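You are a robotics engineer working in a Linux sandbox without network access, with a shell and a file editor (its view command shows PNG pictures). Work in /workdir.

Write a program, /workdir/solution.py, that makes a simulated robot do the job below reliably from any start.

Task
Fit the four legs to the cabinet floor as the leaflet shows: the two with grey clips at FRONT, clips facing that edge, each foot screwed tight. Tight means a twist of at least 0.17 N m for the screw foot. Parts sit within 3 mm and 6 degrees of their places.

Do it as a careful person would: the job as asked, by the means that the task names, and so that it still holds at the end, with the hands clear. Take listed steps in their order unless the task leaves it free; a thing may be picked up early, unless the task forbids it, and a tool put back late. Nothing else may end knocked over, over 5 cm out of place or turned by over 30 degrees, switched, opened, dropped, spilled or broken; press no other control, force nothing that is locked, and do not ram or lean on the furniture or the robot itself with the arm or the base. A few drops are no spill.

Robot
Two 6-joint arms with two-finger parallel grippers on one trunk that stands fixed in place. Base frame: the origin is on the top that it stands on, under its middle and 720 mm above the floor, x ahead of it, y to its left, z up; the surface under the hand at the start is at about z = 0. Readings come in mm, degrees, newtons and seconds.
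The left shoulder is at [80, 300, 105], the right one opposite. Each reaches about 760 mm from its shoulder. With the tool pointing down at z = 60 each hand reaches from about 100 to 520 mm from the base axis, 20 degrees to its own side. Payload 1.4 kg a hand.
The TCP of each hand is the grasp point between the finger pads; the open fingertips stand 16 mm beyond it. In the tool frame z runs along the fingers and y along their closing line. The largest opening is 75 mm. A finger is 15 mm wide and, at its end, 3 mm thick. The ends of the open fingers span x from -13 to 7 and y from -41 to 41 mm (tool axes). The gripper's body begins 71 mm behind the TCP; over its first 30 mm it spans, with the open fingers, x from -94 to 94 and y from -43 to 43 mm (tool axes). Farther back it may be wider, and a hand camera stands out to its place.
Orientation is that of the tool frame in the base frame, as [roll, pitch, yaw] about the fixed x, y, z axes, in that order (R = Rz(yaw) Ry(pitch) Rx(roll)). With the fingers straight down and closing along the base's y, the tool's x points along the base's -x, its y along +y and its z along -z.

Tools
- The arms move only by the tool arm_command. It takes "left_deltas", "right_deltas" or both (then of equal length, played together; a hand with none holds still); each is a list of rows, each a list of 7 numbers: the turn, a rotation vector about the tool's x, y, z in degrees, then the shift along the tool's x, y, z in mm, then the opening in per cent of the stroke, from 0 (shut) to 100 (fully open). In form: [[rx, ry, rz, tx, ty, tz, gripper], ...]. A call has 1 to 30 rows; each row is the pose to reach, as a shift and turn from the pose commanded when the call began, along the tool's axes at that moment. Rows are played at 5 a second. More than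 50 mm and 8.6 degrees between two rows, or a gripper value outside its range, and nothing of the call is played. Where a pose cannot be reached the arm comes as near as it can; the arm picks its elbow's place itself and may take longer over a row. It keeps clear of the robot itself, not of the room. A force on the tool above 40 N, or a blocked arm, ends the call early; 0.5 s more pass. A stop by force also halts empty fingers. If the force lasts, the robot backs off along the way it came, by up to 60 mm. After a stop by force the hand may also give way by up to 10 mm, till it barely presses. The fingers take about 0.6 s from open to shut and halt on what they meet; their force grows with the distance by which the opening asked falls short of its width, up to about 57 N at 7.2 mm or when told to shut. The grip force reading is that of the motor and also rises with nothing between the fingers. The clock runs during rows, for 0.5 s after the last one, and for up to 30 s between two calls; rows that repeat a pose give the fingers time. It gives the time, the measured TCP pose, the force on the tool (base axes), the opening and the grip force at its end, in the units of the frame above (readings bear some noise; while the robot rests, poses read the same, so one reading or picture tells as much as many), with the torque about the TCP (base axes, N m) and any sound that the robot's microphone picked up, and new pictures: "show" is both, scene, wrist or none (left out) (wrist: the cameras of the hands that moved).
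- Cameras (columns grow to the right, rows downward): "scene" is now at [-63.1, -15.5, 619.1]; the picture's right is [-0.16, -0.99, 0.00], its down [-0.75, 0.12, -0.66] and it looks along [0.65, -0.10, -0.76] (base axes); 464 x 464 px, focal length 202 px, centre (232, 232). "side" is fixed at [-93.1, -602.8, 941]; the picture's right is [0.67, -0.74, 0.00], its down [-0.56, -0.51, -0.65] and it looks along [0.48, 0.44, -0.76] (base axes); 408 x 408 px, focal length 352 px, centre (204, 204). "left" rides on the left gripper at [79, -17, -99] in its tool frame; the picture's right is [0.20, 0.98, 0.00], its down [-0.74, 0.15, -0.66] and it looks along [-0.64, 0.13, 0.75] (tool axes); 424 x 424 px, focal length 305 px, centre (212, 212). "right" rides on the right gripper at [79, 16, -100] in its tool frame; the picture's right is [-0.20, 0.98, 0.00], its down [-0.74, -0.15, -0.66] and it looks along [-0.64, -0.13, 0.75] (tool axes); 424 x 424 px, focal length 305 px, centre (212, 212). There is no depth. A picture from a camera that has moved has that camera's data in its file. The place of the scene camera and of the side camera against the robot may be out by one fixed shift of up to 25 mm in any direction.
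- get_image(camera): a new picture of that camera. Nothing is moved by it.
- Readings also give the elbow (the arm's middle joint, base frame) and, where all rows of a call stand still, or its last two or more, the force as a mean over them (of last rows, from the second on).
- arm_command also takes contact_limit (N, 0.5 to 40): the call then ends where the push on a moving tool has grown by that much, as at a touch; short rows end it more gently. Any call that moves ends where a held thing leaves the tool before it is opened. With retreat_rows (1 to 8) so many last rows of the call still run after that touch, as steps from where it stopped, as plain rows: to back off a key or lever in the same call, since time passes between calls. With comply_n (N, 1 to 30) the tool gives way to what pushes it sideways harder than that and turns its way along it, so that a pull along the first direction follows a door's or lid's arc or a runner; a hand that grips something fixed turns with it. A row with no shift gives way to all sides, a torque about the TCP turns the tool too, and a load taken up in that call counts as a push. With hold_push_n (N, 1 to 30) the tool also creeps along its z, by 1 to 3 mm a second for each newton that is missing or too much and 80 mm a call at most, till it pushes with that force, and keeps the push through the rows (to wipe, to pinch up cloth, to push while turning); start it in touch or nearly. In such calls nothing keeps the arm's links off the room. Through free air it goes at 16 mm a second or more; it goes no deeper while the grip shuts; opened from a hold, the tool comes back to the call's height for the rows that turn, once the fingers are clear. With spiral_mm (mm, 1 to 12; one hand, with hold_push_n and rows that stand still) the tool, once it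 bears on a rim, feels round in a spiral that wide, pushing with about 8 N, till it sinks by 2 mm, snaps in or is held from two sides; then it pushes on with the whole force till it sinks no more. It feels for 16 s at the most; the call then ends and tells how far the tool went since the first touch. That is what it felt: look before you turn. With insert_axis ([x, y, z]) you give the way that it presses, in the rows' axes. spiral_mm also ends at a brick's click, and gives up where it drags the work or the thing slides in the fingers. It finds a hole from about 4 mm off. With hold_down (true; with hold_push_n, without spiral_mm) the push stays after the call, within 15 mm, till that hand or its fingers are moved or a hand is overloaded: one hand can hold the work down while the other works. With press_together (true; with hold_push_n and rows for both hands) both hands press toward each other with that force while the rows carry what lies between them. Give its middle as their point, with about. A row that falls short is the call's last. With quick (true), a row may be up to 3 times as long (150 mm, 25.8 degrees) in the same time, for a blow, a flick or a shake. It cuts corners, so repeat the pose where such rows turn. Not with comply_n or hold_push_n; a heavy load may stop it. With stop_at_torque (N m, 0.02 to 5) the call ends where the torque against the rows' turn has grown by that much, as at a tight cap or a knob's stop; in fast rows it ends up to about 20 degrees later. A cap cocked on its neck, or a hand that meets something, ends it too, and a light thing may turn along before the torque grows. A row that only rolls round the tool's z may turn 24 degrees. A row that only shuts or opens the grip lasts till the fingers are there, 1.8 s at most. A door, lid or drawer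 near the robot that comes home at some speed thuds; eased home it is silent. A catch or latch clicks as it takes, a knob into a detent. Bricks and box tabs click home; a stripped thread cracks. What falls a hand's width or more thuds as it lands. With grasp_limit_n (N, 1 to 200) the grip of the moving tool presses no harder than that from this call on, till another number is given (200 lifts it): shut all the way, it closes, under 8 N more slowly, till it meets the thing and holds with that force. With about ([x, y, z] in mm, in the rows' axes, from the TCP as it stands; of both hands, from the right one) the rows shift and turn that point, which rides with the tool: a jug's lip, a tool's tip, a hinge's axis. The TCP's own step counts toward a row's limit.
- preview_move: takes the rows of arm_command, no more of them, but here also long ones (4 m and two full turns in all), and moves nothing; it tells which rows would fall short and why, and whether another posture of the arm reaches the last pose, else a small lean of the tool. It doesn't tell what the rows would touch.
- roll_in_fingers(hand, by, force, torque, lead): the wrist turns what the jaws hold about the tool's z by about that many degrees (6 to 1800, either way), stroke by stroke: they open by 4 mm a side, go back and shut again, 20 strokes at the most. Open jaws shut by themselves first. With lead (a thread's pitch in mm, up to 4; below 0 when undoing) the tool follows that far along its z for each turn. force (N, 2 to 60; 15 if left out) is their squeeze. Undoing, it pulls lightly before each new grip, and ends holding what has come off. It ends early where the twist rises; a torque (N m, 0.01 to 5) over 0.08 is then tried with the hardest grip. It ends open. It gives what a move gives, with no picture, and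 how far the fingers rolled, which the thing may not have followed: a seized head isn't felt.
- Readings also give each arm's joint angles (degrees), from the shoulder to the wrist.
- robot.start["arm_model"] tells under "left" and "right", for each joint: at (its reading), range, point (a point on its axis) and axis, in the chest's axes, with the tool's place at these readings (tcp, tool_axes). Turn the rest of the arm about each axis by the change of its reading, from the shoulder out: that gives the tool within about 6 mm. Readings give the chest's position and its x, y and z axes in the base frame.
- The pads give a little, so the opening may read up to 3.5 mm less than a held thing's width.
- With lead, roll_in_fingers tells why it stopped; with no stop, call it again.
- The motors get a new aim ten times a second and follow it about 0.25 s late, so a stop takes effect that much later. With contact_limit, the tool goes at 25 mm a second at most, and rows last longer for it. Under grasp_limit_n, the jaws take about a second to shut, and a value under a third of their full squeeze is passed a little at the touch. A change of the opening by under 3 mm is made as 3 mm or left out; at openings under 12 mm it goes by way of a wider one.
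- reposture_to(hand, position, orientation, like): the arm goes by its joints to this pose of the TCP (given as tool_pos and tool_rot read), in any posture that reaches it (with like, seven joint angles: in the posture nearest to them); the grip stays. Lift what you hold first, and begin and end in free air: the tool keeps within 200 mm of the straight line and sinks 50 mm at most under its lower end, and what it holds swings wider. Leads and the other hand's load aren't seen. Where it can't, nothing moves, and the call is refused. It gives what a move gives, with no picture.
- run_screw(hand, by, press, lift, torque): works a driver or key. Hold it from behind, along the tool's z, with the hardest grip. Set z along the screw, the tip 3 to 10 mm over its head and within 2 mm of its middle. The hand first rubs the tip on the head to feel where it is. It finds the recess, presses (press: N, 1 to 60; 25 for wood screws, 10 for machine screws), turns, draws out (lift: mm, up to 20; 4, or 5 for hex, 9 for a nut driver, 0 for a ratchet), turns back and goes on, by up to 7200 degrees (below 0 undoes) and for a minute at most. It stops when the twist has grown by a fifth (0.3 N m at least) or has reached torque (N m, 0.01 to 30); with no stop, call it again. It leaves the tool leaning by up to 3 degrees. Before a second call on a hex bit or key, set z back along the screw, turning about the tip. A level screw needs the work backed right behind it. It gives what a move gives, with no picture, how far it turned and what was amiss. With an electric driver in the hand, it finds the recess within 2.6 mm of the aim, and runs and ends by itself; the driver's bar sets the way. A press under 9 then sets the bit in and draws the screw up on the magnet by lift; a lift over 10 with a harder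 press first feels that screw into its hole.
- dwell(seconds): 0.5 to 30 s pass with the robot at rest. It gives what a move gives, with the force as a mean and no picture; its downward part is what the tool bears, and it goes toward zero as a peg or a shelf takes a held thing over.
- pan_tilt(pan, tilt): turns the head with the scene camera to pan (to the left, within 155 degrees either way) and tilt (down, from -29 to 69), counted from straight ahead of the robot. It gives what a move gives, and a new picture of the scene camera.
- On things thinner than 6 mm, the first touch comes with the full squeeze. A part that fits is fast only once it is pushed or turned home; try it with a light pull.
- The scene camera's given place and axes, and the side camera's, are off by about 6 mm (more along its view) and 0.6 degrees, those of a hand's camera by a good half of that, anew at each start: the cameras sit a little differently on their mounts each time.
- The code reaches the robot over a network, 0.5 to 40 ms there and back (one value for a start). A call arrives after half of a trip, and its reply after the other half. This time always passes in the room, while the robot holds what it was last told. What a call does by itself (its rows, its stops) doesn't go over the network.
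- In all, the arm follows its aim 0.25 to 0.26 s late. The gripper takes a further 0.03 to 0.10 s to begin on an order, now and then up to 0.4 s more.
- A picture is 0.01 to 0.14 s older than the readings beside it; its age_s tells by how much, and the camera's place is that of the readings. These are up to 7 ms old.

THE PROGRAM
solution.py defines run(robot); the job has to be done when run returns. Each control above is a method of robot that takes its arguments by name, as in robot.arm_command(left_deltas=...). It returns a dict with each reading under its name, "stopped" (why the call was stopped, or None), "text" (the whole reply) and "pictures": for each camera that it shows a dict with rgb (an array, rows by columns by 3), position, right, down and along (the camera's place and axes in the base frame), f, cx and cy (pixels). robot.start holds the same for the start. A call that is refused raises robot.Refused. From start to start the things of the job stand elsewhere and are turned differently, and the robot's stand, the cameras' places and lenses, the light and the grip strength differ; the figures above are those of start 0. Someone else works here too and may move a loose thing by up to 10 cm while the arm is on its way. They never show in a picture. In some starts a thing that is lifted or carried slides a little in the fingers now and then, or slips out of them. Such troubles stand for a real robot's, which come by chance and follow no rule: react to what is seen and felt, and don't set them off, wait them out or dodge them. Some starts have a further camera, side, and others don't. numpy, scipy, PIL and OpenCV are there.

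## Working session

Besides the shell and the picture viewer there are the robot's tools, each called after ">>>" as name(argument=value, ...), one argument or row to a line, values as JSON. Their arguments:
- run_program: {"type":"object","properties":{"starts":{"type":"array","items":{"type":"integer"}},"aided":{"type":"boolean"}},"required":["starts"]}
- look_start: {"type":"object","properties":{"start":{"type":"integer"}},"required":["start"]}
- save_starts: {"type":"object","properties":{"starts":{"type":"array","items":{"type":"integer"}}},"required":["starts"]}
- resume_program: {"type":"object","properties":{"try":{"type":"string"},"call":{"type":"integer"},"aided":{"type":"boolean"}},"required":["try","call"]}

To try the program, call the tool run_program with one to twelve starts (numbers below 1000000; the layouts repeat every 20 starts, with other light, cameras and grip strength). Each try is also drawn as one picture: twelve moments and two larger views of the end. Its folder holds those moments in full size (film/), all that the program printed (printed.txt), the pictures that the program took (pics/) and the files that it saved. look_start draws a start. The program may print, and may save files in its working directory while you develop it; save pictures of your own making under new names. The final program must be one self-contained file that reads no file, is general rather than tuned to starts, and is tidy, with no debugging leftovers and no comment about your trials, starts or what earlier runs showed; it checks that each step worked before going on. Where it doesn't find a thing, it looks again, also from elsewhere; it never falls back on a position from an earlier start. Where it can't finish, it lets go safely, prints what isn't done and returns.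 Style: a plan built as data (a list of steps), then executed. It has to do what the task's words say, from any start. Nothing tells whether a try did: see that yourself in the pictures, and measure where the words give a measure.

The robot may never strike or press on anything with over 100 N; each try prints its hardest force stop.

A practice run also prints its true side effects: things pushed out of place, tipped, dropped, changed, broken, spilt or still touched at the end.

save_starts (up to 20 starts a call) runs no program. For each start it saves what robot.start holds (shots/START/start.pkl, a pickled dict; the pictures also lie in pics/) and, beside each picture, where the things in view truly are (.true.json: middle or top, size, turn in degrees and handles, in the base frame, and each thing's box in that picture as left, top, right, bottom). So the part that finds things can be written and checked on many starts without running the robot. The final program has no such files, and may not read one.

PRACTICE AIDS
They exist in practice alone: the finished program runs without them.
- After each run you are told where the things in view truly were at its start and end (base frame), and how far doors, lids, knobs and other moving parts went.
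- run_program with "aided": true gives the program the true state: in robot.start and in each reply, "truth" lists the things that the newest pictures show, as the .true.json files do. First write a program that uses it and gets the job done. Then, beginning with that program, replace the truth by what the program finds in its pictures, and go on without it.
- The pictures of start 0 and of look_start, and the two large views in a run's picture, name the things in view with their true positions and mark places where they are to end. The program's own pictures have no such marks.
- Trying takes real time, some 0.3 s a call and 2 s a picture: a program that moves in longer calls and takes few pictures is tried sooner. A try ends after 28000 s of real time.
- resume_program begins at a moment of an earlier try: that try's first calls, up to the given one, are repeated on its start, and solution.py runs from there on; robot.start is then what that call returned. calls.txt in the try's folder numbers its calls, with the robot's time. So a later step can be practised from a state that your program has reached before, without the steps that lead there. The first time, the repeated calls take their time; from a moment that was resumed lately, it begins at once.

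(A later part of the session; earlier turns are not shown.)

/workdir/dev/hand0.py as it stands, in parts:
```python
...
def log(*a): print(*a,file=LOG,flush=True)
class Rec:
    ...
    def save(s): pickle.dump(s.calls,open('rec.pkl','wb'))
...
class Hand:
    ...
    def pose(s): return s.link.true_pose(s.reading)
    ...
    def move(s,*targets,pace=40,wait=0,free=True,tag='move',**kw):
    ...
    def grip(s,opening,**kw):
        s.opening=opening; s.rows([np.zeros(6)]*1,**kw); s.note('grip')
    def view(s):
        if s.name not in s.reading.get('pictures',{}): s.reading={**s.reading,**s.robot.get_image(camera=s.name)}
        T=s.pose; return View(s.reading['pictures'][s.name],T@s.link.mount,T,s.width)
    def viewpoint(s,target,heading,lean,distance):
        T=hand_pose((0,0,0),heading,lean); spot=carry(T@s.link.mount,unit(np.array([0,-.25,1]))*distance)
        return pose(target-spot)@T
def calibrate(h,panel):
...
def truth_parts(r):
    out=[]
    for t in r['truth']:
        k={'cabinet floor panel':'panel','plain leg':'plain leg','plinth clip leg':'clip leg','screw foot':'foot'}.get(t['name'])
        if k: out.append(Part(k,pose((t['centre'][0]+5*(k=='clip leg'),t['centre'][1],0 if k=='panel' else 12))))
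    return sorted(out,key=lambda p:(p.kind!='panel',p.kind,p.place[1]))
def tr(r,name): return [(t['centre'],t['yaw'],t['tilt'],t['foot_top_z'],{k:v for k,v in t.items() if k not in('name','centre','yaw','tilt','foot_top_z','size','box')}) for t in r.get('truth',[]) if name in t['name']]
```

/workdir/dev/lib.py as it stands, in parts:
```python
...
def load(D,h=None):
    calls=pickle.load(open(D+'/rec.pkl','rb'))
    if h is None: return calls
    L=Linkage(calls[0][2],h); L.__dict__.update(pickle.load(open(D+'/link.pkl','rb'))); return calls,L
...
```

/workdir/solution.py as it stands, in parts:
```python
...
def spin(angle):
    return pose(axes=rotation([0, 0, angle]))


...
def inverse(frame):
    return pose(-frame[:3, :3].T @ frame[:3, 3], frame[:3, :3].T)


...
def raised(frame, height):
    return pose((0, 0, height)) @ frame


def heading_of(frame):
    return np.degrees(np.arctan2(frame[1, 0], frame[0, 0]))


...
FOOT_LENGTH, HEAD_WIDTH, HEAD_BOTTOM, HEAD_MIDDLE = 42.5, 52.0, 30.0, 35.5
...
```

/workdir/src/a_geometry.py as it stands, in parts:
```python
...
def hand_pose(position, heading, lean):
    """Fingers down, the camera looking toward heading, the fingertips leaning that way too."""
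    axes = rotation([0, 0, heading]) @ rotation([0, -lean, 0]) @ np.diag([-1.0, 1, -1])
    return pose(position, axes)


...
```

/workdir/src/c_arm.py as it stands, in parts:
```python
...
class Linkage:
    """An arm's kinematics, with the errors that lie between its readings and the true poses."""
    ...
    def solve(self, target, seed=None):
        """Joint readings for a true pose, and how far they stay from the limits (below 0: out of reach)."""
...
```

```bash
cd /workdir && cat runs/005_start0/log.txt | cut -c1-330; cat runs/005_start0/calls.txt | head -100 | cut -c1-150 | tail -35; ls runs/005_start0 runs/005_start0/pics | head -80
```

```text
1 move t 73.8 at [ 399.73 -166.1   104.05] err [ 0.   -0.1  -0.03] [-0.27 -1.1   1.05] F [0.3, 0.2, 0.4] [-0.01, 0.0, 0.02] w 74.6 0.1  
2 grip t 74.9 at [ 399.83 -165.7   103.02]  F [0.3, -0.6, -0.1] [0.01, -0.01, 0.03] w 30.7 56.7  
3 pull 2 t 76.1 at [ 400.1  -166.43  104.61] err [ 0.06  0.12 -0.07] [ 0.27 -0.73 -0.41] F [-1.5, 0.3, 0.0] [0.03, -0.01, 0.02] w 30.7 56.7  
4 pull 4 t 77.2 at [ 400.14 -166.5   106.82] err [ 0.06  0.12 -0.07] [ 0.31 -0.8  -0.21] F [-0.8, 0.2, -0.8] [-0.02, 0.0, 0.01] w 30.7 57.0  
5 pull 6 t 78.3 at [ 400.21 -166.39  108.32] err [ 0.06  0.12 -0.07] [ 0.38 -0.69 -0.7 ] F [0.1, -0.1, -1.1] [0.02, 0.03, 0.03] w 30.7 56.7  
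6 pull 9 t 79.5 at [ 400.23 -166.47  111.72] err [ 0.06  0.12 -0.07] [ 0.4  -0.77 -0.3 ] F [-0.8, 0.0, -1.4] [-0.01, 0.03, 0.01] w 30.7 57.1  
[([425.0, 108.0, 57.0], -90.0, 0, [12.0, 102.0], {}), ([401.0, -165.0, 86.0], -90.0, 0, [41.0, 131.0], {})]
7 move t 80.6 at [ 399.94 -166.43  102.92] err [ 0.06  0.12 -0.07] [ 0.11 -0.73  2.9 ] F [-0.2, 0.2, 6.5] [-0.06, 0.02, 0.03] w 30.7 57.1  
8 move t 81.3 at [ 400.02 -166.23  103.21] err [ 0.06  0.12 -0.07] [ 0.19 -0.53  0.19] F [-1.4, -0.1, -0.1] [0.02, 0.01, 0.02] w 30.7 57.4  
9 grip t 82.4 at [ 401.12 -166.34  103.34]  F [-0.2, -0.4, -0.5] [-0.01, -0.01, 0.02] w 74.9 0.0  
10 move t 83.4 at [ 399.65 -165.81  163.18] err [-0.21  0.03 -0.16] [-0.18 -0.11  0.16] F [-0.8, -0.7, -0.9] [0.02, 0.0, -0.02] w 74.9 0.0  
11 move t 85.1 at [ 257.74 -331.89  158.44] err [-0.31 -0.38 -0.13] [ 1.79 -0.41 -0.84] F [1.0, -0.4, 0.8] [0.01, 0.03, -0.02] w 74.9 0.3  
12 move t 86.2 at [ 252.5  -330.3    94.48] err [-0.    0.16  0.39] [-3.45  1.17  0.2 ] F [0.8, 0.2, 0.4] [-0.03, -0.01, -0.02] w 74.9 0.0  
foot 0.6287558237711589 80 [ 0.01 -0.08 -0.    0.73  0.99  1.13]
13 move t 87.7 at [ 256.69 -331.8    43.83] err [ 0.32  0.15 -0.03] [ 0.74 -0.32 -0.44] F [-0.3, -0.2, -0.2] [-0.03, 0.02, 0.05] w 74.9 0.1  
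14 move t 88.6 at [ 255.99 -331.16   43.65] err [ 0.2  -0.1   0.12] [ 0.04  0.31 -0.63] F [-0.1, -0.8, 0.0] [0.02, 0.01, -0.03] w 74.9 0.0  
15 grip t 90.1 at [ 255.99 -331.38   43.65]  F [-1.2, -0.3, -0.6] [0.03, 0.01, 0.0] w 50.4 57.2  
16 move t 91.4 at [ 256.3  -331.01  167.75] err [ 0.  -0.  -0.2] [ 0.32  0.37 -0.91] F [-0.4, 0.7, -1.0] [-0.03, 0.01, 0.03] w 50.4 56.3  
[([420.0, 186.0, 33.0], -90.0, 0, [12.0, 55.0], {}), ([400.0, -330.0, 33.0], -90.0, 0, [12.0, 55.0], {}), ([389.0, 255.0, 33.0], -90.0, 0, [12.0, 55.0], {}), ([262.0, -331.0, 157.0], -90.0, 0, [136.0, 179.0], {})]
17 move t 93.3 at [273.84 -96.25 165.97] err [ 0.36 -0.06  0.49] [-2.15  0.13  1.32] F [-1.0, -0.6, -1.0] [-0.01, 0.01, 0.03] w 50.4 57.1  
[([420.0, 186.0, 33.0], -90.0, 0, [12.0, 55.0], {}), ([400.0, -330.0, 33.0], -90.0, 0, [12.0, 55.0], {}), ([389.0, 255.0, 33.0], -90.0, 0, [12.0, 55.0], {}), ([279.0, -95.0, 157.0], -89.0, 0, [135.0, 178.0], {})]
18 move t 94.5 at [ 248.66 -166.94  161.56] err [-0.52 -0.32 -0.3 ] [ 2.67 -0.56  0.91] F [-0.3, -0.1, -0.4] [0.01, 0.03, 0.0] w 50.4 56.6  
19 move t 95.4 at [ 244.92 -167.15  158.07] err [-0.15  0.12 -0.27] [-1.07 -0.77 -0.58] F [-0.2, -1.0, -1.1] [0.01, -0.02, 0.04] w 50.4 57.1  
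[([420.0, 186.0, 33.0], -90.0, 0, [12.0, 55.0], {}), ([400.0, -330.0, 33.0], -90.0, 0, [12.0, 55.0], {}), ([389.0, 255.0, 33.0], -90.0, 0, [12.0, 55.0], {}), ([250.0, -166.0, 149.0], -90.0, 0, [128.0, 171.0], {})]
20 down 0 t 96.6 at [ 245.51 -167.38  154.1 ] err [-0.28  0.18 -0.4 ] [-0.47 -1.   -0.56] F [0.1, -0.3, -0.2] [0.0, -0.01, -0.01] w 50.4 56.5  
21 down -4 t 97.7 at [ 245.08 -167.09  150.7 ] err [-0.16  0.12 -0.27] [-0.91 -0.71  0.05] F [0.1, 0.9, -0.1] [-0.01, -0.05, 0.0] w 50.4 56.7  
22 down -8 t 98.8 at [ 245.09 -166.1   145.7 ] err [ 0.06  0.09 -0.22] [-0.9   0.28 -0.95] F [0.4, -0.4, 0.3] [0.02, 0.0, 0.02] w 50.4 56.8  
23 down -12 t 100.0 at [ 244.41 -166.3   144.64] err [ 0.22 -0.07 -0.19] [-1.58  0.07  1.99] F [0.7, -0.2, 9.2] [-0.05, 0.07, 0.0] w 50.4 57.5  
24 move t 100.9 at [ 244.5  -166.2   144.65] err [ 0.25 -0.16 -0.19] [-1.48  0.18  1.99] F [0.0, -0.9, 8.6] [-0.08, 0.03, 0.0] w 50.4 56.5  
[([420.0, 186.0, 33.0], -90.0, 0, [12.0, 55.0], {}), ([400.0, -330.0, 33.0], -90.0, 0, [12.0, 55.0], {}), ([389.0, 255.0, 33.0], -90.0, 0, [12.0, 55.0], {}), ([250.0, -166.0, 136.0], -90.0, 0, [115.0, 158.0], {})]
25 turn -20 t 102.4 at [ 244.98 -165.21  144.66] err [ 0.42 -0.1   0.77] [-0.77 -0.29  2.01] F [-0.2, -1.1, 7.3] [-0.12, 0.0, 0.01] w 50.4 56.8  
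[([420.0, 186.0, 33.0], -90.0, 0, [12.0, 55.0], {}), ([400.0, -330.0, 33.0], -90.0, 0, [12.0, 55.0], {}), ([389.0, 255.0, 33.0], -90.0, 0, [12.0, 55.0], {}), ([251.0, -166.0, 136.0], -109.0, 0, [115.0, 157.0], {})]
26 turn -40 t 104.0 at [ 245.54 -162.69  144.41] err [ 0.38 -0.09  0.37] [-0.5   0.79  1.76] F [-0.8, 0.1, 6.8] [-0.08, -0.05, 0.01] w 50.4 56.7  
[([420.0, 186.0, 33.0], -90.0, 0, [12.0, 55.0], {}), ([400.0, -330.0, 33.0], -90.0, 0, [12.0, 55.0], {}), ([389.0, 255.0, 33.0], -90.0, 0, [12.0, 55.0], {}), ([251.0, -166.0, 136.0], -130.0, 0, [114.0, 157.0], {})]
27 turn -60 t 105.5 at [ 246.32 -161.31  144.41] err [ 0.27 -0.15  0.38] [-0.48  0.9   1.76] F [-0.3, -0.9, 6.7] [-0.11, -0.05, 0.03] w 50.4 57.1  
[([420.0, 186.0, 33.0], -90.0, 0, [12.0, 55.0], {}), ([400.0, -330.0, 33.0], -90.0, 0, [12.0, 55.0], {}), ([389.0, 255.0, 33.0], -90.0, 0, [12.0, 55.0], {}), ([251.0, -166.0, 136.0], -150.0, 0, [114.0, 157.0], {})]
28 turn -80 t 107.0 at [ 247.48 -160.63  144.19] err [ 0.28 -0.18  0.47] [-0.46  0.66  1.54] F [-0.5, 0.3, 6.4] [-0.08, 0.0, 0.0] w 50.4 57.3  
[([420.0, 186.0, 33.0], -90.0, 0, [12.0, 55.0], {}), ([400.0, -330.0, 33.0], -90.0, 0, [12.0, 55.0], {}), ([389.0, 255.0, 33.0], -90.0, 0, [12.0, 55.0], {}), ([251.0, -166.0, 136.0], -169.0, 0, [114.0, 157.0], {})]
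out of reach -0.913473837000879 [ 34.34  -4.53 104.03  88.91 102.75 116.  ]
29 turn -100 t 108.6 at [ 248.41 -161.12  143.76] err [ 0.57 -0.7   1.26] [-0.94 -0.32  1.11] F [0.1, 1.3, 16.3] [-0.2, 0.05, 0.03] w 50.4 57.1  
[([420.0, 186.0, 33.0], -90.0, 0, [12.0, 55.0], {}), ([400.0, -330.0, 33.0], -90.0, 0, [12.0, 55.0], {}), ([389.0, 255.0, 33.0], -90.0, 0, [12.0, 55.0], {}), ([250.0, -167.0, 135.0], 172.0, 1, [114.0, 157.0], {})]
52 68.2 s arm_command
53 68.9 s arm_command
54 70.1 s arm_command
55 70.8 s arm_command
56 71.7 s arm_command
57 72.7 s arm_command
58 73.8 s arm_command
59 74.9 s arm_command
60 76.1 s arm_command
61 77.2 s arm_command
62 78.3 s arm_command
63 79.5 s arm_command
64 80.6 s arm_command
65 81.3 s arm_command
66 82.4 s arm_command
67 83.4 s arm_command
68 85.1 s arm_command
69 86.2 s arm_command
70 87.7 s arm_command
71 88.6 s arm_command
72 90.1 s arm_command
73 91.4 s arm_command
74 93.3 s arm_command
75 94.5 s arm_command
76 95.4 s arm_command
77 96.6 s arm_command
78 97.7 s arm_command
79 98.8 s arm_command
80 100.0 s arm_command
81 100.9 s arm_command
82 102.4 s arm_command
83 104.0 s arm_command
84 105.5 s arm_command
85 107.0 s arm_command
86 108.6 s arm_command
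runs/005_start0:
calls.txt
film
film.png
link.pkl
log.txt
pics
printed.txt
rec.pkl
solution.py

runs/005_start0/pics:
070_right.json
070_right.png
077_right.json
077_right.png
084_right.json
084_right.png
088_right.json
088_right.png
089_right.json
089_right.png
091_right.json
091_right.png
093_right.json
093_right.png
099_right.json
099_right.png
099_scene.json
099_scene.png
100_right.json
100_right.png
101_right.json
101_right.png
102_right.json
102_right.png
103_right.json
103_right.png
105_right.json
105_right.png
```

View /workdir/start0/pics/000_scene.png

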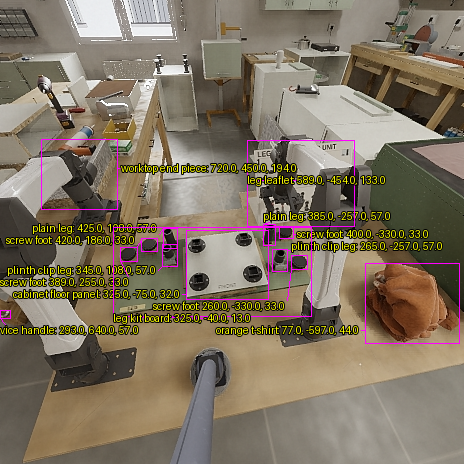

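```bash
cd /workdir && cat > dev/reach2.py <<'E'
from lib import *
st=pickle.load(open('/workdir/shots/0/start.pkl','rb'))
for hand in('left','right'):
    L=Linkage(st,hand); print(hand,L.low,L.high,L.rest)
L=Linkage(st,'right')
for dist in (230,300,365,430,445,480):
    p=np.array([60+dist*np.cos(.6),-300+dist*np.sin(.6)]); radial=np.degrees(.6)
    for z in (105,130,155):
        out=[]
        for lean in (0,5,10,15,20,25,30):
            ok=[]; 
            for sgn in(-1,1):
                q=None; last=None
                for dh in np.arange(0,150,5)*sgn:
                    q,room=L.solve(hand_pose((*p,z),radial+dh,lean),q)
                    if room<3: break
                    last=dh
                ok.append(last)
            out.append(f'{lean}:{ok[0]},{ok[1]}')
        print(dist,z,' '.join(o.ljust(14) for o in out))
E
cd dev && python reach2.py
```

```text
left [-148.  -88.    2.  -88.    2. -118.] [173. 118. 175.  88. 178. 118.] [ 0.22 25.02 71.77 83.23 89.81  0.36]
right [-148.  -88.    2.  -88.    2. -118.] [173. 118. 175.  88. 178. 118.] [ 0.24 24.87 72.81 82.54 89.87  0.38]
230 105 0:-120,120     5:-120,120     10:-115,115    15:-110,110    20:-110,110    25:-105,105    30:-100,100   
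230 130 0:-120,120     5:-120,120     10:-115,115    15:-110,110    20:-105,105    25:-95,95      30:-90,90     
230 155 0:-120,120     5:-105,105     10:-95,95      15:-90,90      20:-85,85      25:-85,85      30:-80,80     
300 105 0:-120,120     5:-120,115     10:-115,115    15:-110,110    20:-110,110    25:-105,105    30:-100,100   
300 130 0:-120,120     5:-120,115     10:-115,115    15:-110,110    20:-105,105    25:-95,95      30:-95,95     
300 155 0:-120,120     5:-115,115     10:-95,95      15:-90,90      20:-90,90      25:-85,85      30:-85,85     
365 105 0:-120,120     5:-115,115     10:-115,115    15:-110,110    20:-105,105    25:-100,100    30:-95,95     
365 130 0:None,None    5:-115,115     10:-110,110    15:-100,100    20:-95,95      25:-90,90      30:-85,85     
365 155 0:None,None    5:-15,15       10:-75,75      15:-80,80      20:-80,80      25:-80,80      30:-80,80     
430 105 0:None,None    5:-115,115     10:-95,95      15:-90,90      20:-85,85      25:-85,85      30:-85,85     
430 130 0:None,None    5:None,None    10:-50,50      15:-70,70      20:-75,75      25:-75,75      30:-75,75     
430 155 0:None,None    5:None,None    10:None,None   15:-45,45      20:-60,60      25:-65,65      30:-70,70     
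445 105 0:None,None    5:None,None    10:-75,75      15:-80,80      20:-80,80      25:-80,80      30:-80,80     
445 130 0:None,None    5:None,None    10:None,None   15:-60,60      20:-65,65      25:-70,70      30:-75,75     
445 155 0:None,None    5:None,None    10:None,None   15:-25,25      20:-50,50      25:-60,60      30:-65,65     
480 105 0:None,None    5:None,None    10:None,None   15:-45,45      20:-60,60      25:-70,70      30:-70,70     
480 130 0:None,None    5:None,None    10:None,None   15:None,None   20:-45,45      25:-60,60      30:-65,65     
480 155 0:None,None    5:None,None    10:None,None   15:None,None   20:-15,15      25:-45,45      30:-55,55     
```

```bash
cd /workdir && cat > dev/ex5.py <<'E'
def go(robot):
    st=pickle.load(open('/workdir/shots/0/start.pkl','rb'))
    L=Linkage(st,'right'); L.__dict__.update(pickle.load(open('/workdir/runs/004_start0/link.pkl','rb'))); pickle.dump(L.__dict__,open('link.pkl','wb'))
    h=Hand(robot,'right',L); h.opening=0
    z=148.0; axis=(250,-165)
    def at(hd,z,lean=25): return hand_pose((*axis,z),hd,lean)@pose((3,0,1))
    h.grip(100); h.move(at(20,z)); hd=20
    def near(r): return [t for t in tr(r,'foot') if abs(t[0][1]+165)<20]
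    for k in range(40):
        h.move(*[at(a,z) for a in np.linspace(hd,95,int(abs(95-hd)/7.5)+2)[1:]],wait=1,tag='back'); h.grip(0)
        h.move(*[at(95-a,z-a/120) for a in np.arange(7.5,120.1,7.5)],wait=2,free=False,tag=f'stroke {k}',stop_at_torque=.15,show='wrist' if k%3==0 else 'none'); hd=heading_of(h.pose@spin(180)); z-=1
        if k%3==0:
            t=near(h.reading); log(t)
            if t: z=t[0][3][0]+HEAD_MIDDLE-.5
        if h.reading['stopped']: break
        h.grip(100)
    h.view(); log(near(h.reading))
    h.grip(100)
    for k in range(3):
        h.move(*[at(a,z) for a in np.linspace(hd,95,int(abs(95-hd)/7.5)+2)[1:]],wait=1,tag='back'); h.grip(0)
        for a in np.arange(4,100,4):
            h.move(at(95-a,z),wait=2,free=False,tag=f'creep {a}',show='wrist' if a%24==0 else 'none'); hd=95-a
            if a%24==0: log(near(h.reading))
            if h.reading['stopped']: break
        h.grip(100)
    h.move(raised(h.pose,50),show='wrist')
E
cat src/[a-c]_*.py dev/hand0.py dev/ex5.py > solution.py
```

```text
(no output)
```

>>> resume_program(
  try="runs/005_start0",
  call=83,
  aided=true,
)

```text
start 0: the program crashed; ended at 104 s after 0 calls; force stops 0; side effects: legs foot4 is still touched; picture: runs/006_start0/film.png
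truly, at the start (base frame, mm): plinth clip leg middle [345.0, 108.0, 57.0], turned -90.0 degrees; plinth clip leg middle [265.0, -257.0, 57.0], turned -90.0 degrees; plain leg middle [425.0, 108.0, 57.0], turned -90.0 degrees; plain leg middle [385.0, -257.0, 57.0], turned -90.0 degrees; screw foot middle [420.0, 186.0, 33.0], turned -90.0 degrees; screw foot middle [400.0, -330.0, 33.0], turned -90.0 degrees; screw foot middle [389.0, 255.0, 33.0], turned -90.0 degrees; screw foot middle [260.0, -330.0, 33.0], turned -90.0 degrees; leg leaflet middle [589.0, -454.0, 133.0], turned -87.0 degrees; cabinet floor panel middle [325.0, -75.0, 32.0], turned -90.0 degrees; leg kit board middle [325.0, -40.0, 13.0], turned -90.0 degrees; vice jaw middle [414.0, 640.0, 93.0], slid to -2.0 (shut -2.0, open 55.0); worktop end piece middle [720.0, 450.0, 194.0], turned 0.0 degrees; vice handle middle [293.0, 640.0, 57.0], turned to 0.0 degrees (shut 0.0, open 4900.0); orange t-shirt middle [77.0, -597.0, 44.0], its own corners (two of the hem, then the upper outer ends) [[-17.0, -605.0, 3.0], [87.0, -579.0, 2.0], [-4.0, -726.0, 12.0], [8.0, -538.0, 1.0]], the middle of its top edge [187.0, -629.0, 5.0], 12% lying open
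truly, at the end (base frame, mm): plinth clip leg middle [346.0, 108.0, 57.0], turned -90.0 degrees; plinth clip leg middle [246.0, -166.0, 78.0], turned -90.0 degrees; plain leg middle [425.0, 108.0, 57.0], turned -90.0 degrees; plain leg middle [401.0, -165.0, 78.0], turned -90.0 degrees; screw foot middle [420.0, 186.0, 33.0], turned -90.0 degrees; screw foot middle [400.0, -330.0, 33.0], turned -90.0 degrees; screw foot middle [389.0, 255.0, 33.0], turned -90.0 degrees; screw foot middle [251.0, -166.0, 136.0], turned -130.0 degrees; cabinet floor panel middle [325.0, -75.0, 32.0], turned -90.0 degrees; leg kit board middle [325.0, -40.0, 13.0], turned -90.0 degrees; vice jaw middle [414.0, 640.0, 93.0], slid to -2.0 (shut -2.0, open 55.0); worktop end piece middle [720.0, 450.0, 194.0], turned 0.0 degrees; vice handle middle [293.0, 640.0, 57.0], turned to 0.0 degrees (shut 0.0, open 4900.0); leg leaflet middle [589.0, -454.0, 133.0], turned -87.0 degrees
truly, parts that move: vice jaw slides from -2 (shut) to 55 (open) mm: -2 at the start, -2 to -2 on the way, -2 at the end; vice handle turns from 0 (shut) to 4900 (open) degrees: 0 at the start, 0 to 0 on the way, 0 at the end
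Traceback (most recent call last):
KeyError: 'run'
```

```bash
cd /workdir && cat >> dev/hand0.py <<'E'
def run(robot):
    robot=Rec(robot)
    try: go(robot)
    finally: robot.save()
E
cat src/[a-c]_*.py dev/hand0.py dev/ex5.py > solution.py
```

```text
(no output)
```

>>> resume_program(
  try="runs/005_start0",
  call=83,
  aided=true,
)

```text
start 0: the program ran to its end; ended at 331 s after 133 calls; force stops 0; side effects: none; picture: runs/007_start0/film.png
truly, at the start (base frame, mm): plinth clip leg middle [345.0, 108.0, 57.0], turned -90.0 degrees; plinth clip leg middle [265.0, -257.0, 57.0], turned -90.0 degrees; plain leg middle [425.0, 108.0, 57.0], turned -90.0 degrees; plain leg middle [385.0, -257.0, 57.0], turned -90.0 degrees; screw foot middle [420.0, 186.0, 33.0], turned -90.0 degrees; screw foot middle [400.0, -330.0, 33.0], turned -90.0 degrees; screw foot middle [389.0, 255.0, 33.0], turned -90.0 degrees; screw foot middle [260.0, -330.0, 33.0], turned -90.0 degrees; leg leaflet middle [589.0, -454.0, 133.0], turned -87.0 degrees; cabinet floor panel middle [325.0, -75.0, 32.0], turned -90.0 degrees; leg kit board middle [325.0, -40.0, 13.0], turned -90.0 degrees; vice jaw middle [414.0, 640.0, 93.0], slid to -2.0 (shut -2.0, open 55.0); worktop end piece middle [720.0, 450.0, 194.0], turned 0.0 degrees; vice handle middle [293.0, 640.0, 57.0], turned to 0.0 degrees (shut 0.0, open 4900.0); orange t-shirt middle [77.0, -597.0, 44.0], its own corners (two of the hem, then the upper outer ends) [[-17.0, -605.0, 3.0], [87.0, -579.0, 2.0], [-4.0, -726.0, 12.0], [8.0, -538.0, 1.0]], the middle of its top edge [187.0, -629.0, 5.0], 12% lying open
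truly, at the end (base frame, mm): plinth clip leg middle [345.0, 108.0, 57.0], turned -91.0 degrees; plinth clip leg middle [239.0, -163.0, 78.0], turned -92.0 degrees; plain leg middle [424.0, 106.0, 57.0], turned -91.0 degrees; plain leg middle [394.0, -167.0, 78.0], turned -92.0 degrees; screw foot middle [421.0, 184.0, 33.0], turned -91.0 degrees; screw foot middle [392.0, -331.0, 33.0], turned -91.0 degrees; screw foot middle [391.0, 254.0, 33.0], turned -91.0 degrees; screw foot middle [243.0, -163.0, 124.0], turned -93.0 degrees; cabinet floor panel middle [321.0, -75.0, 32.0], turned -92.0 degrees; leg kit board middle [321.0, -40.0, 13.0], turned -91.0 degrees; vice jaw middle [414.0, 640.0, 93.0], slid to -2.0 (shut -2.0, open 55.0); worktop end piece middle [720.0, 450.0, 194.0], turned 0.0 degrees; vice handle middle [293.0, 640.0, 57.0], turned to 0.0 degrees (shut 0.0, open 4900.0)
truly, parts that move: vice jaw slides from -2 (shut) to 55 (open) mm: -2 at the start, -2 to -2 on the way, -2 at the end; vice handle turns from 0 (shut) to 4900 (open) degrees: 0 at the start, 0 to 0 on the way, 0 at the end
```

```bash
cd /workdir && grep -v -E "^[0-9]+ (grip|back)" runs/007_start0/log.txt | cut -c1-300 | sed -e 's/err \[[^]]*\]//' | awk 'NR<=90'
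```

```text
2 move t 106.6 at [ 247.01 -165.39  143.58]  [-0.84  0.4  -2.25] F [-0.1, 0.4, 0.4] [-0.01, 0.03, -0.02] w 74.9 0.1  
5 stroke 0 t 115.1 at [ 248.18 -164.47  144.98]  [ 0.27 -0.45  0.15] F [-0.4, -0.4, 0.1] [-0.03, -0.02, 0.04] w 50.4 56.7  
[([251.0, -166.0, 135.0], 111.0, 1, [113.0, 157.0], {})]
9 stroke 1 t 125.8 at [ 247.73 -163.3   144.99]  [-0.18  0.73  0.16] F [0.0, -0.2, 1.0] [-0.02, 0.01, 0.03] w 50.4 56.8  
13 stroke 2 t 136.7 at [ 247.99 -164.77  144.53]  [ 0.07 -0.74  0.7 ] F [-1.6, -0.5, 0.1] [-0.03, 0.03, 0.04] w 50.2 57.7  
17 stroke 3 t 147.1 at [ 248.19 -163.21  142.31]  [ 0.27  0.82 -0.51] F [-0.5, -1.2, -0.6] [-0.03, -0.03, 0.05] w 50.4 57.5  
[([250.0, -165.0, 132.0], 114.0, 0, [111.0, 153.0], {})]
21 stroke 4 t 158.0 at [ 248.32 -163.07  143.13]  [0.4  0.96 0.3 ] F [-0.8, -1.1, -0.1] [0.05, -0.03, 0.05] w 50.4 56.6  
25 stroke 5 t 168.7 at [ 247.12 -162.64  141.5 ]  [-0.8   1.39 -0.33] F [-0.4, -1.0, -0.2] [-0.02, -0.05, 0.03] w 49.9 56.9  
29 stroke 6 t 179.3 at [ 246.44 -163.35  141.07]  [-1.48  0.68  0.24] F [-0.6, 0.8, -0.4] [0.04, 0.0, 0.02] w 50.4 56.8  
[([250.0, -166.0, 129.0], 116.0, 1, [108.0, 151.0], {})]
33 stroke 7 t 190.0 at [ 247.38 -163.16  139.92]  [-0.54  0.87  0.09] F [-0.7, 0.0, -0.1] [0.03, 0.02, 0.01] w 50.6 56.8  
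37 stroke 8 t 200.7 at [ 247.71 -163.47  138.58]  [-0.2   0.56 -0.24] F [-0.9, -0.7, -0.3] [0.04, 0.0, 0.02] w 50.2 56.7  
41 stroke 9 t 211.3 at [ 247.3  -163.03  138.07]  [-0.62  1.    0.25] F [-1.4, 0.0, 0.8] [0.04, 0.08, 0.05] w 50.4 57.6  
[([250.0, -165.0, 126.0], 118.0, 0, [105.0, 147.0], {})]
45 stroke 10 t 222.0 at [ 247.32 -163.04  136.92]  [-0.6   0.99  0.1 ] F [-0.2, 0.1, -0.1] [0.0, -0.05, 0.03] w 50.6 56.5  
49 stroke 11 t 231.2 at [ 246.26 -166.25  135.56]  [-1.66 -2.22 -0.26] F [0.8, 0.4, -0.1] [-0.02, 0.06, -0.23] w 50.4 56.9 stopped in row 12 (right hand): the torque grew by the amount asked; the commanded pose is now the measured one stopped in row 12 (right hand): the torque
[([250.0, -166.0, 124.0], -78.0, 0, [103.0, 146.0], {})]
54 creep 4 t 237.9 at [ 249.95 -166.65  135.99]  [-0.09  0.65  0.16] F [0.8, 0.7, 0.3] [-0.01, 0.07, 0.12] w 50.4 56.8  
55 creep 8 t 239.0 at [ 249.25 -166.34  135.62]  [-0.63  0.95 -0.21] F [1.0, 0.1, 0.8] [-0.03, 0.11, 0.26] w 50.4 57.1  
56 creep 12 t 240.1 at [ 249.02 -166.35  135.65]  [-0.7   0.93 -0.17] F [1.1, -0.3, -0.3] [-0.02, 0.04, 0.32] w 50.4 56.7  
57 creep 16 t 241.3 at [ 248.97 -166.68  135.6 ]  [-0.59  0.57 -0.22] F [1.6, 0.4, 1.0] [-0.02, 0.12, 0.33] w 50.4 56.5  
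58 creep 20 t 242.4 at [ 248.75 -166.47  135.75]  [-0.66  0.75 -0.08] F [1.0, -0.6, -0.5] [-0.01, 0.13, 0.77] w 50.4 57.2  
59 creep 24 t 243.5 at [ 248.39 -166.14  135.66]  [-0.86  1.03 -0.17] F [0.7, -0.9, 2.0] [-0.03, 0.25, 1.24] w 50.2 56.2  
[([248.0, -164.0, 124.0], -94.0, 1, [103.0, 146.0], {})]
60 creep 28 t 244.7 at [ 248.54 -165.72  135.85]  [-0.56  1.4   0.03] F [1.2, -1.1, -0.6] [-0.06, 0.24, 1.56] w 49.9 55.4  
61 creep 32 t 245.8 at [ 248.77 -164.47  135.62]  [-0.19  2.57 -0.2 ] F [1.7, -1.7, 1.2] [-0.03, 0.28, 1.76] w 49.9 54.4  
62 creep 36 t 246.9 at [ 249.02 -163.74  135.73]  [ 0.2   3.23 -0.1 ] F [2.8, -1.1, -0.9] [0.03, 0.37, 2.07] w 49.9 54.7  
63 creep 40 t 248.1 at [ 249.37 -163.02  135.58]  [ 0.68  3.86 -0.25] F [2.1, 0.1, -0.2] [0.1, 0.3, 2.37] w 50.2 56.0  
64 creep 44 t 249.2 at [ 250.48 -161.22  135.77]  [ 1.93  5.56 -0.06] F [2.6, -1.2, 0.9] [-0.01, 0.14, 1.99] w 50.4 57.0  
65 creep 48 t 250.3 at [ 252.76 -159.82  136.11]  [4.33 6.85 0.28] F [2.0, 1.5, 0.1] [0.04, 0.03, 1.55] w 49.9 53.9  
[([248.0, -165.0, 125.0], -94.0, 1, [103.0, 147.0], {})]
66 creep 52 t 251.4 at [ 252.11 -161.21  136.13]  [3.79 5.36 0.31] F [1.9, 0.2, 1.0] [0.01, 0.06, 1.56] w 49.9 54.3  
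67 creep 56 t 252.6 at [ 251.74 -161.79  136.34]  [3.52 4.65 0.51] F [1.3, 0.6, 0.3] [-0.05, 0.06, 1.78] w 49.9 54.0  
68 creep 60 t 253.7 at [ 250.87 -161.92  136.42]  [2.76 4.39 0.6 ] F [3.5, 0.5, -0.1] [-0.03, 0.11, 2.09] w 49.9 54.7  
69 creep 64 t 254.8 at [ 250.51 -162.07  136.52]  [2.48 4.11 0.7 ] F [2.6, -1.0, 0.2] [0.07, 0.13, 2.49] w 50.2 55.8  
70 creep 68 t 256.0 at [ 251.02 -160.85  136.56]  [3.07 5.2  0.73] F [2.8, -1.1, -0.7] [0.03, 0.06, 1.99] w 50.4 57.3  
71 creep 72 t 257.1 at [ 252.28 -160.1   136.81]  [4.4  5.79 0.99] F [3.3, 0.1, -0.6] [0.04, 0.04, 1.51] w 49.9 54.9  
[([244.0, -164.0, 125.0], -95.0, 1, [103.0, 147.0], {})]
72 creep 76 t 258.2 at [ 251.51 -160.97  136.89]  [3.68 4.78 1.06] F [2.2, -0.6, -0.3] [0.0, 0.06, 1.66] w 49.9 54.1  
73 creep 80 t 259.4 at [ 251.05 -161.01  136.81]  [3.26 4.59 0.98] F [3.2, -1.1, 0.0] [0.08, 0.12, 1.93] w 49.9 54.1  
74 creep 84 t 260.5 at [ 249.86 -161.42  136.93]  [2.12 4.02 1.11] F [2.1, -1.1, 0.1] [0.15, 0.15, 2.25] w 50.2 55.3  
75 creep 88 t 261.6 at [ 251.01 -161.29  136.91]  [3.29 3.99 1.09] F [3.6, -1.6, -0.2] [0.06, 0.1, 2.13] w 50.4 56.5  
76 creep 92 t 262.7 at [ 253.79 -161.38  137.41]  [6.08 3.75 1.58] F [4.6, -1.1, -0.5] [0.1, 0.04, 1.46] w 49.2 51.8  
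77 creep 96 t 263.9 at [ 254.34 -161.33  137.27]  [6.63 3.63 1.44] F [3.1, -0.3, 0.1] [0.15, 0.09, 1.72] w 49.4 51.5  
[([243.0, -163.0, 125.0], -95.0, 2, [103.0, 148.0], {})]
81 creep 4 t 270.7 at [ 248.89 -168.58  135.66]  [-1.15 -1.29 -0.17] F [0.6, -0.7, 0.5] [-0.06, -0.1, 0.33] w 50.4 56.9  
82 creep 8 t 271.8 at [ 247.45 -168.32  135.49]  [-2.43 -1.03 -0.34] F [1.1, -1.2, 0.7] [-0.1, -0.09, 0.95] w 50.4 57.1  
83 creep 12 t 273.0 at [ 247.03 -168.61  135.38]  [-2.69 -1.33 -0.44] F [0.2, -1.9, 0.8] [-0.13, -0.03, 1.65] w 50.4 57.3  
84 creep 16 t 274.1 at [ 246.6  -168.46  135.22]  [-2.96 -1.21 -0.6 ] F [-0.4, -1.1, 3.7] [-0.2, 0.14, 2.16] w 50.4 56.4  
85 creep 20 t 275.2 at [ 246.65 -166.91  135.14]  [-2.75  0.31 -0.68] F [0.1, -1.5, 0.7] [-0.09, 0.06, 1.92] w 50.6 57.4  
86 creep 24 t 276.4 at [ 246.69 -165.5   135.1 ]  [-2.56  1.67 -0.73] F [0.3, -0.6, 0.4] [-0.1, 0.05, 1.65] w 50.4 57.1  
[([245.0, -164.0, 124.0], -95.0, 0, [103.0, 146.0], {})]
87 creep 28 t 277.5 at [ 246.61 -164.49  135.35]  [-2.49  2.62 -0.48] F [0.3, 0.0, 0.1] [-0.06, 0.05, 1.5] w 49.9 54.8  
88 creep 32 t 278.6 at [ 246.56 -164.06  135.35]  [-2.4   2.99 -0.47] F [0.5, -0.5, 0.5] [-0.03, 0.07, 1.75] w 49.9 54.4  
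89 creep 36 t 279.8 at [ 246.5  -163.35  135.57]  [-2.31  3.62 -0.26] F [-0.3, -1.8, -0.3] [0.01, 0.13, 2.09] w 49.9 54.7  
90 creep 40 t 280.9 at [ 246.56 -163.01  135.43]  [-2.13  3.87 -0.39] F [-0.3, -0.7, 0.0] [0.02, 0.16, 2.45] w 50.2 55.7  
91 creep 44 t 282.0 at [ 247.65 -161.01  135.77]  [-0.91  5.77 -0.06] F [1.8, 0.6, -0.4] [-0.01, 0.1, 2.02] w 50.4 57.0  
92 creep 48 t 283.1 at [ 249.95 -159.82  136.2 ]  [1.52 6.86 0.37] F [0.3, -0.1, -0.1] [0.03, 0.0, 1.48] w 49.9 55.1  
[([245.0, -164.0, 125.0], -95.0, 1, [103.0, 146.0], {})]
93 creep 52 t 284.3 at [ 249.19 -161.1   136.25]  [0.87 5.47 0.42] F [2.2, 1.0, -0.2] [-0.03, 0.06, 1.58] w 49.9 54.5  
94 creep 56 t 285.4 at [ 248.84 -161.35  136.22]  [0.62 5.1  0.4 ] F [0.0, -1.2, 0.4] [0.04, 0.03, 1.84] w 49.9 54.4  
95 creep 60 t 286.6 at [ 248.16 -161.59  136.52]  [0.04 4.72 0.7 ] F [1.1, -0.8, -0.4] [0.05, 0.04, 2.09] w 49.9 54.4  
96 creep 64 t 287.7 at [ 247.39 -162.04  136.37]  [-0.64  4.14  0.54] F [3.1, -0.6, -0.2] [0.06, 0.13, 2.45] w 50.2 55.8  
97 creep 68 t 288.8 at [ 250.75 -160.47  136.96]  [2.8  5.57 1.13] F [3.4, 0.4, -0.5] [0.01, 0.04, 1.47] w 49.9 55.0  
98 creep 72 t 289.9 at [ 250.65 -160.7   137.06]  [2.77 5.2  1.23] F [2.3, 0.5, -0.7] [0.03, 0.04, 1.5] w 49.9 54.4  
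[([244.0, -164.0, 125.0], -95.0, 1, [103.0, 147.0], {})]
99 creep 76 t 291.1 at [ 250.39 -160.86  137.12]  [2.56 4.88 1.3 ] F [2.8, 0.6, 0.7] [0.03, 0.03, 1.67] w 49.9 54.1  
100 creep 80 t 292.2 at [ 249.52 -161.4   137.17]  [1.74 4.19 1.35] F [2.6, -0.8, -0.3] [0.07, 0.09, 1.92] w 49.9 54.4  
101 creep 84 t 293.3 at [ 248.97 -161.63  137.18]  [1.22 3.81 1.35] F [2.4, -0.9, 0.9] [0.13, 0.15, 2.23] w 50.2 55.1  
102 creep 88 t 294.4 at [ 249.86 -161.38  137.19]  [2.14 3.9  1.37] F [2.4, -1.9, 0.5] [0.1, 0.07, 2.08] w 50.4 57.3  
103 creep 92 t 295.6 at [ 252.39 -161.45  137.25]  [4.68 3.67 1.43] F [2.8, -0.9, 0.4] [0.04, 0.02, 1.49] w 49.4 52.0  
104 creep 96 t 296.7 at [ 253.32 -161.62  137.41]  [5.61 3.34 1.58] F [3.4, -0.6, -1.0] [0.1, 0.05, 1.71] w 49.4 51.6  
[([242.0, -163.0, 125.0], -95.0, 2, [103.0, 147.0], {})]
108 creep 4 t 303.5 at [ 248.39 -170.21  135.74]  [-1.65 -2.92 -0.09] F [0.9, -0.8, 0.2] [-0.03, -0.13, 0.38] w 50.4 56.8  
109 creep 8 t 304.6 at [ 247.28 -170.9   135.5 ]  [-2.6  -3.61 -0.32] F [-1.8, -0.4, 0.2] [-0.11, -0.12, 1.01] w 50.4 56.9  
110 creep 12 t 305.8 at [ 246.54 -170.63  135.39]  [-3.18 -3.35 -0.44] F [-1.4, -1.7, 2.1] [-0.13, -0.06, 1.64] w 50.4 56.5  
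111 creep 16 t 306.9 at [ 245.81 -170.73  135.61]  [-3.75 -3.48 -0.21] F [-0.6, -2.2, 0.3] [-0.17, 0.02, 2.23] w 50.4 57.0  
112 creep 20 t 308.0 at [ 245.17 -171.23  135.2 ]  [-4.23 -4.01 -0.63] F [-1.9, -3.1, 1.4] [-0.16, 0.05, 2.04] w 50.6 56.9  
113 creep 24 t 309.1 at [ 244.25 -172.17  135.05]  [-5.   -5.   -0.78] F [-3.3, -1.1, 1.5] [-0.19, 0.0, 1.57] w 50.4 56.9  
[([245.0, -163.0, 125.0], -95.0, 0, [103.0, 146.0], {})]
114 creep 28 t 310.3 at [ 242.99 -172.37  134.9 ]  [-6.12 -5.26 -0.92] F [-1.2, -1.6, 3.0] [-0.1, 0.01, 1.47] w 50.2 55.1  
115 creep 32 t 311.4 at [ 243.02 -171.33  134.92]  [-5.94 -4.28 -0.91] F [-1.3, -3.3, 4.1] [-0.04, 0.09, 1.81] w 50.2 55.5  
116 creep 36 t 312.5 at [ 243.   -170.52  134.48]  [-5.82 -3.55 -1.34] F [-0.6, -1.6, 2.0] [-0.04, 0.04, 2.08] w 50.4 56.3  
117 creep 40 t 313.7 at [ 242.51 -169.57  134.67]  [-6.17 -2.69 -1.15] F [-0.5, -1.9, 1.4] [-0.05, 0.12, 2.18] w 50.4 56.5  
118 creep 44 t 314.8 at [ 243.04 -167.6   134.81]  [-5.52 -0.81 -1.01] F [0.3, -0.5, 1.3] [-0.03, 0.04, 1.75] w 50.6 57.0  
119 creep 48 t 315.9 at [ 244.44 -165.48  135.12]  [-4.    1.2  -0.71] F [1.0, 0.0, 0.2] [0.0, 0.05, 1.33] w 50.2 56.0  
[([244.0, -163.0, 124.0], -95.0, 0, [103.0, 146.0], {})]
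120 creep 52 t 317.1 at [ 244.88 -164.96  135.21]  [-3.44  1.6  -0.61] F [0.9, 0.6, -0.2] [-0.02, 0.07, 1.63] w 49.9 54.5  
121 creep 56 t 318.2 at [ 244.58 -164.49  135.27]  [-3.64  1.95 -0.56] F [0.6, -0.1, -0.5] [0.01, 0.1, 1.86] w 49.9 55.1  
```

```bash
cd /workdir && grep -i -c -E "sound|crack|click|thud" runs/007_start0/log.txt; cat > dev/ex6.py <<'E'
def go(robot):
    parts=truth_parts(robot.start); panel=parts[0]
    l=Hand(robot,'left'); calibrate(l,panel); l.move(hand_pose((300,280,220),-20,30))
    h=Hand(robot,'right'); h.reading=l.reading; calibrate(h,panel)
    pickle.dump(h.link.__dict__,open('link.pkl','wb')); pickle.dump(l.link.__dict__,open('linkl.pkl','wb'))
    for kind,G,top in(('plain leg',hand_pose((0,0,78),20,17),90),('clip leg',hand_pose((0,0,78),20,17),90),('foot',hand_pose((0,0,HEAD_MIDDLE),-10,20)@pose((3,0,1)),42)):
        p=[p for p in parts if p.kind==kind][0]; T=p.pose@G
        h.move(raised(T,150-T[2,3]+30)); h.move(raised(T,60),show='wrist',wait=1); h.move(T,pace=25,wait=1); h.move(T,wait=1); h.grip(0,show='wrist')
        hold=inverse(h.pose)@p.pose; T=h.pose
        h.move(raised(T,30),raised(T,200-T[2,3]),free=False,show='wrist')
        for yaw in (0,45):
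            P=pose((300,-90,200-top))@spin(yaw)
            h.move(P@inverse(hold),wait=1,show='wrist',tag=f'SHOW {kind}')
            for hd,lean in((-55,52),(-35,40)):
                l.reading={**h.reading,'pictures':{}}
                l.move(l.viewpoint(P[:3,3]+[0,0,top/2],hd,lean,190),wait=1,show='wrist',tag=f'SIDE {kind} {yaw}'); log(tr(l.reading,kind.split()[0]))
            h.reading={**l.reading,'pictures':{}}
        h.move(raised(T,200-T[2,3])); h.move(raised(T,40),wait=1); h.move(raised(T,25),wait=1); h.move(raised(T,25),wait=1); h.move(T,pace=8,free=False,wait=1); h.grip(100); h.move(raised(T,180-T[2,3]))
E
cat src/[a-c]_*.py dev/hand0.py dev/ex6.py > solution.py
```

```text
0
```

>>> run_program(
  starts=[0],
  aided=true,
)

```text
start 0: the program ran to its end; ended at 100 s after 68 calls; force stops 2, the hardest at 50 N; side effects: none; picture: runs/008_start0/film.png
truly, at the start (base frame, mm): plinth clip leg middle [345.0, 108.0, 57.0], turned -90.0 degrees; plinth clip leg middle [265.0, -257.0, 57.0], turned -90.0 degrees; plain leg middle [425.0, 108.0, 57.0], turned -90.0 degrees; plain leg middle [385.0, -257.0, 57.0], turned -90.0 degrees; screw foot middle [420.0, 186.0, 33.0], turned -90.0 degrees; screw foot middle [400.0, -330.0, 33.0], turned -90.0 degrees; screw foot middle [389.0, 255.0, 33.0], turned -90.0 degrees; screw foot middle [260.0, -330.0, 33.0], turned -90.0 degrees; leg leaflet middle [589.0, -454.0, 133.0], turned -87.0 degrees; cabinet floor panel middle [325.0, -75.0, 32.0], turned -90.0 degrees; leg kit board middle [325.0, -40.0, 13.0], turned -90.0 degrees; vice jaw middle [414.0, 640.0, 93.0], slid to -2.0 (shut -2.0, open 55.0); worktop end piece middle [720.0, 450.0, 194.0], turned 0.0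 degrees; vice handle middle [293.0, 640.0, 57.0], turned to 0.0 degrees (shut 0.0, open 4900.0); orange t-shirt middle [77.0, -597.0, 44.0], its own corners (two of the hem, then the upper outer ends) [[-17.0, -605.0, 3.0], [87.0, -579.0, 2.0], [-4.0, -726.0, 12.0], [8.0, -538.0, 1.0]], the middle of its top edge [187.0, -629.0, 5.0], 12% lying open
truly, at the end (base frame, mm): plinth clip leg middle [345.0, 108.0, 57.0], turned -90.0 degrees; plinth clip leg middle [264.0, -258.0, 57.0], turned -90.0 degrees; plain leg middle [425.0, 108.0, 57.0], turned -90.0 degrees; plain leg middle [299.0, -238.0, 35.0], turned 51.0 degrees; screw foot middle [420.0, 186.0, 33.0], turned -90.0 degrees; screw foot middle [400.0, -330.0, 33.0], turned -90.0 degrees; screw foot middle [389.0, 255.0, 33.0], turned -90.0 degrees; screw foot middle [260.0, -330.0, 33.0], turned -90.0 degrees; cabinet floor panel middle [325.0, -75.0, 32.0], turned -90.0 degrees; leg kit board middle [325.0, -40.0, 13.0], turned -90.0 degrees; leg leaflet middle [589.0, -454.0, 133.0], turned -87.0 degrees; orange t-shirt middle [77.0, -597.0, 44.0], its own corners (two of the hem, then the upper outer ends) [[-17.0, -605.0, 3.0], [87.0, -579.0, 2.0], [-4.0, -726.0, 12.0], [8.0, -538.0, 1.0]], the middle of its top edge [187.0, -629.0, 5.0], 12% lying open
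truly, parts that move: vice jaw slides from -2 (shut) to 55 (open) mm: -2 at the start, -2 to -2 on the way, -2 at the end; vice handle turns from 0 (shut) to 4900 (open) degrees: 0 at the start, 0 to 0 on the way, 0 at the end
```

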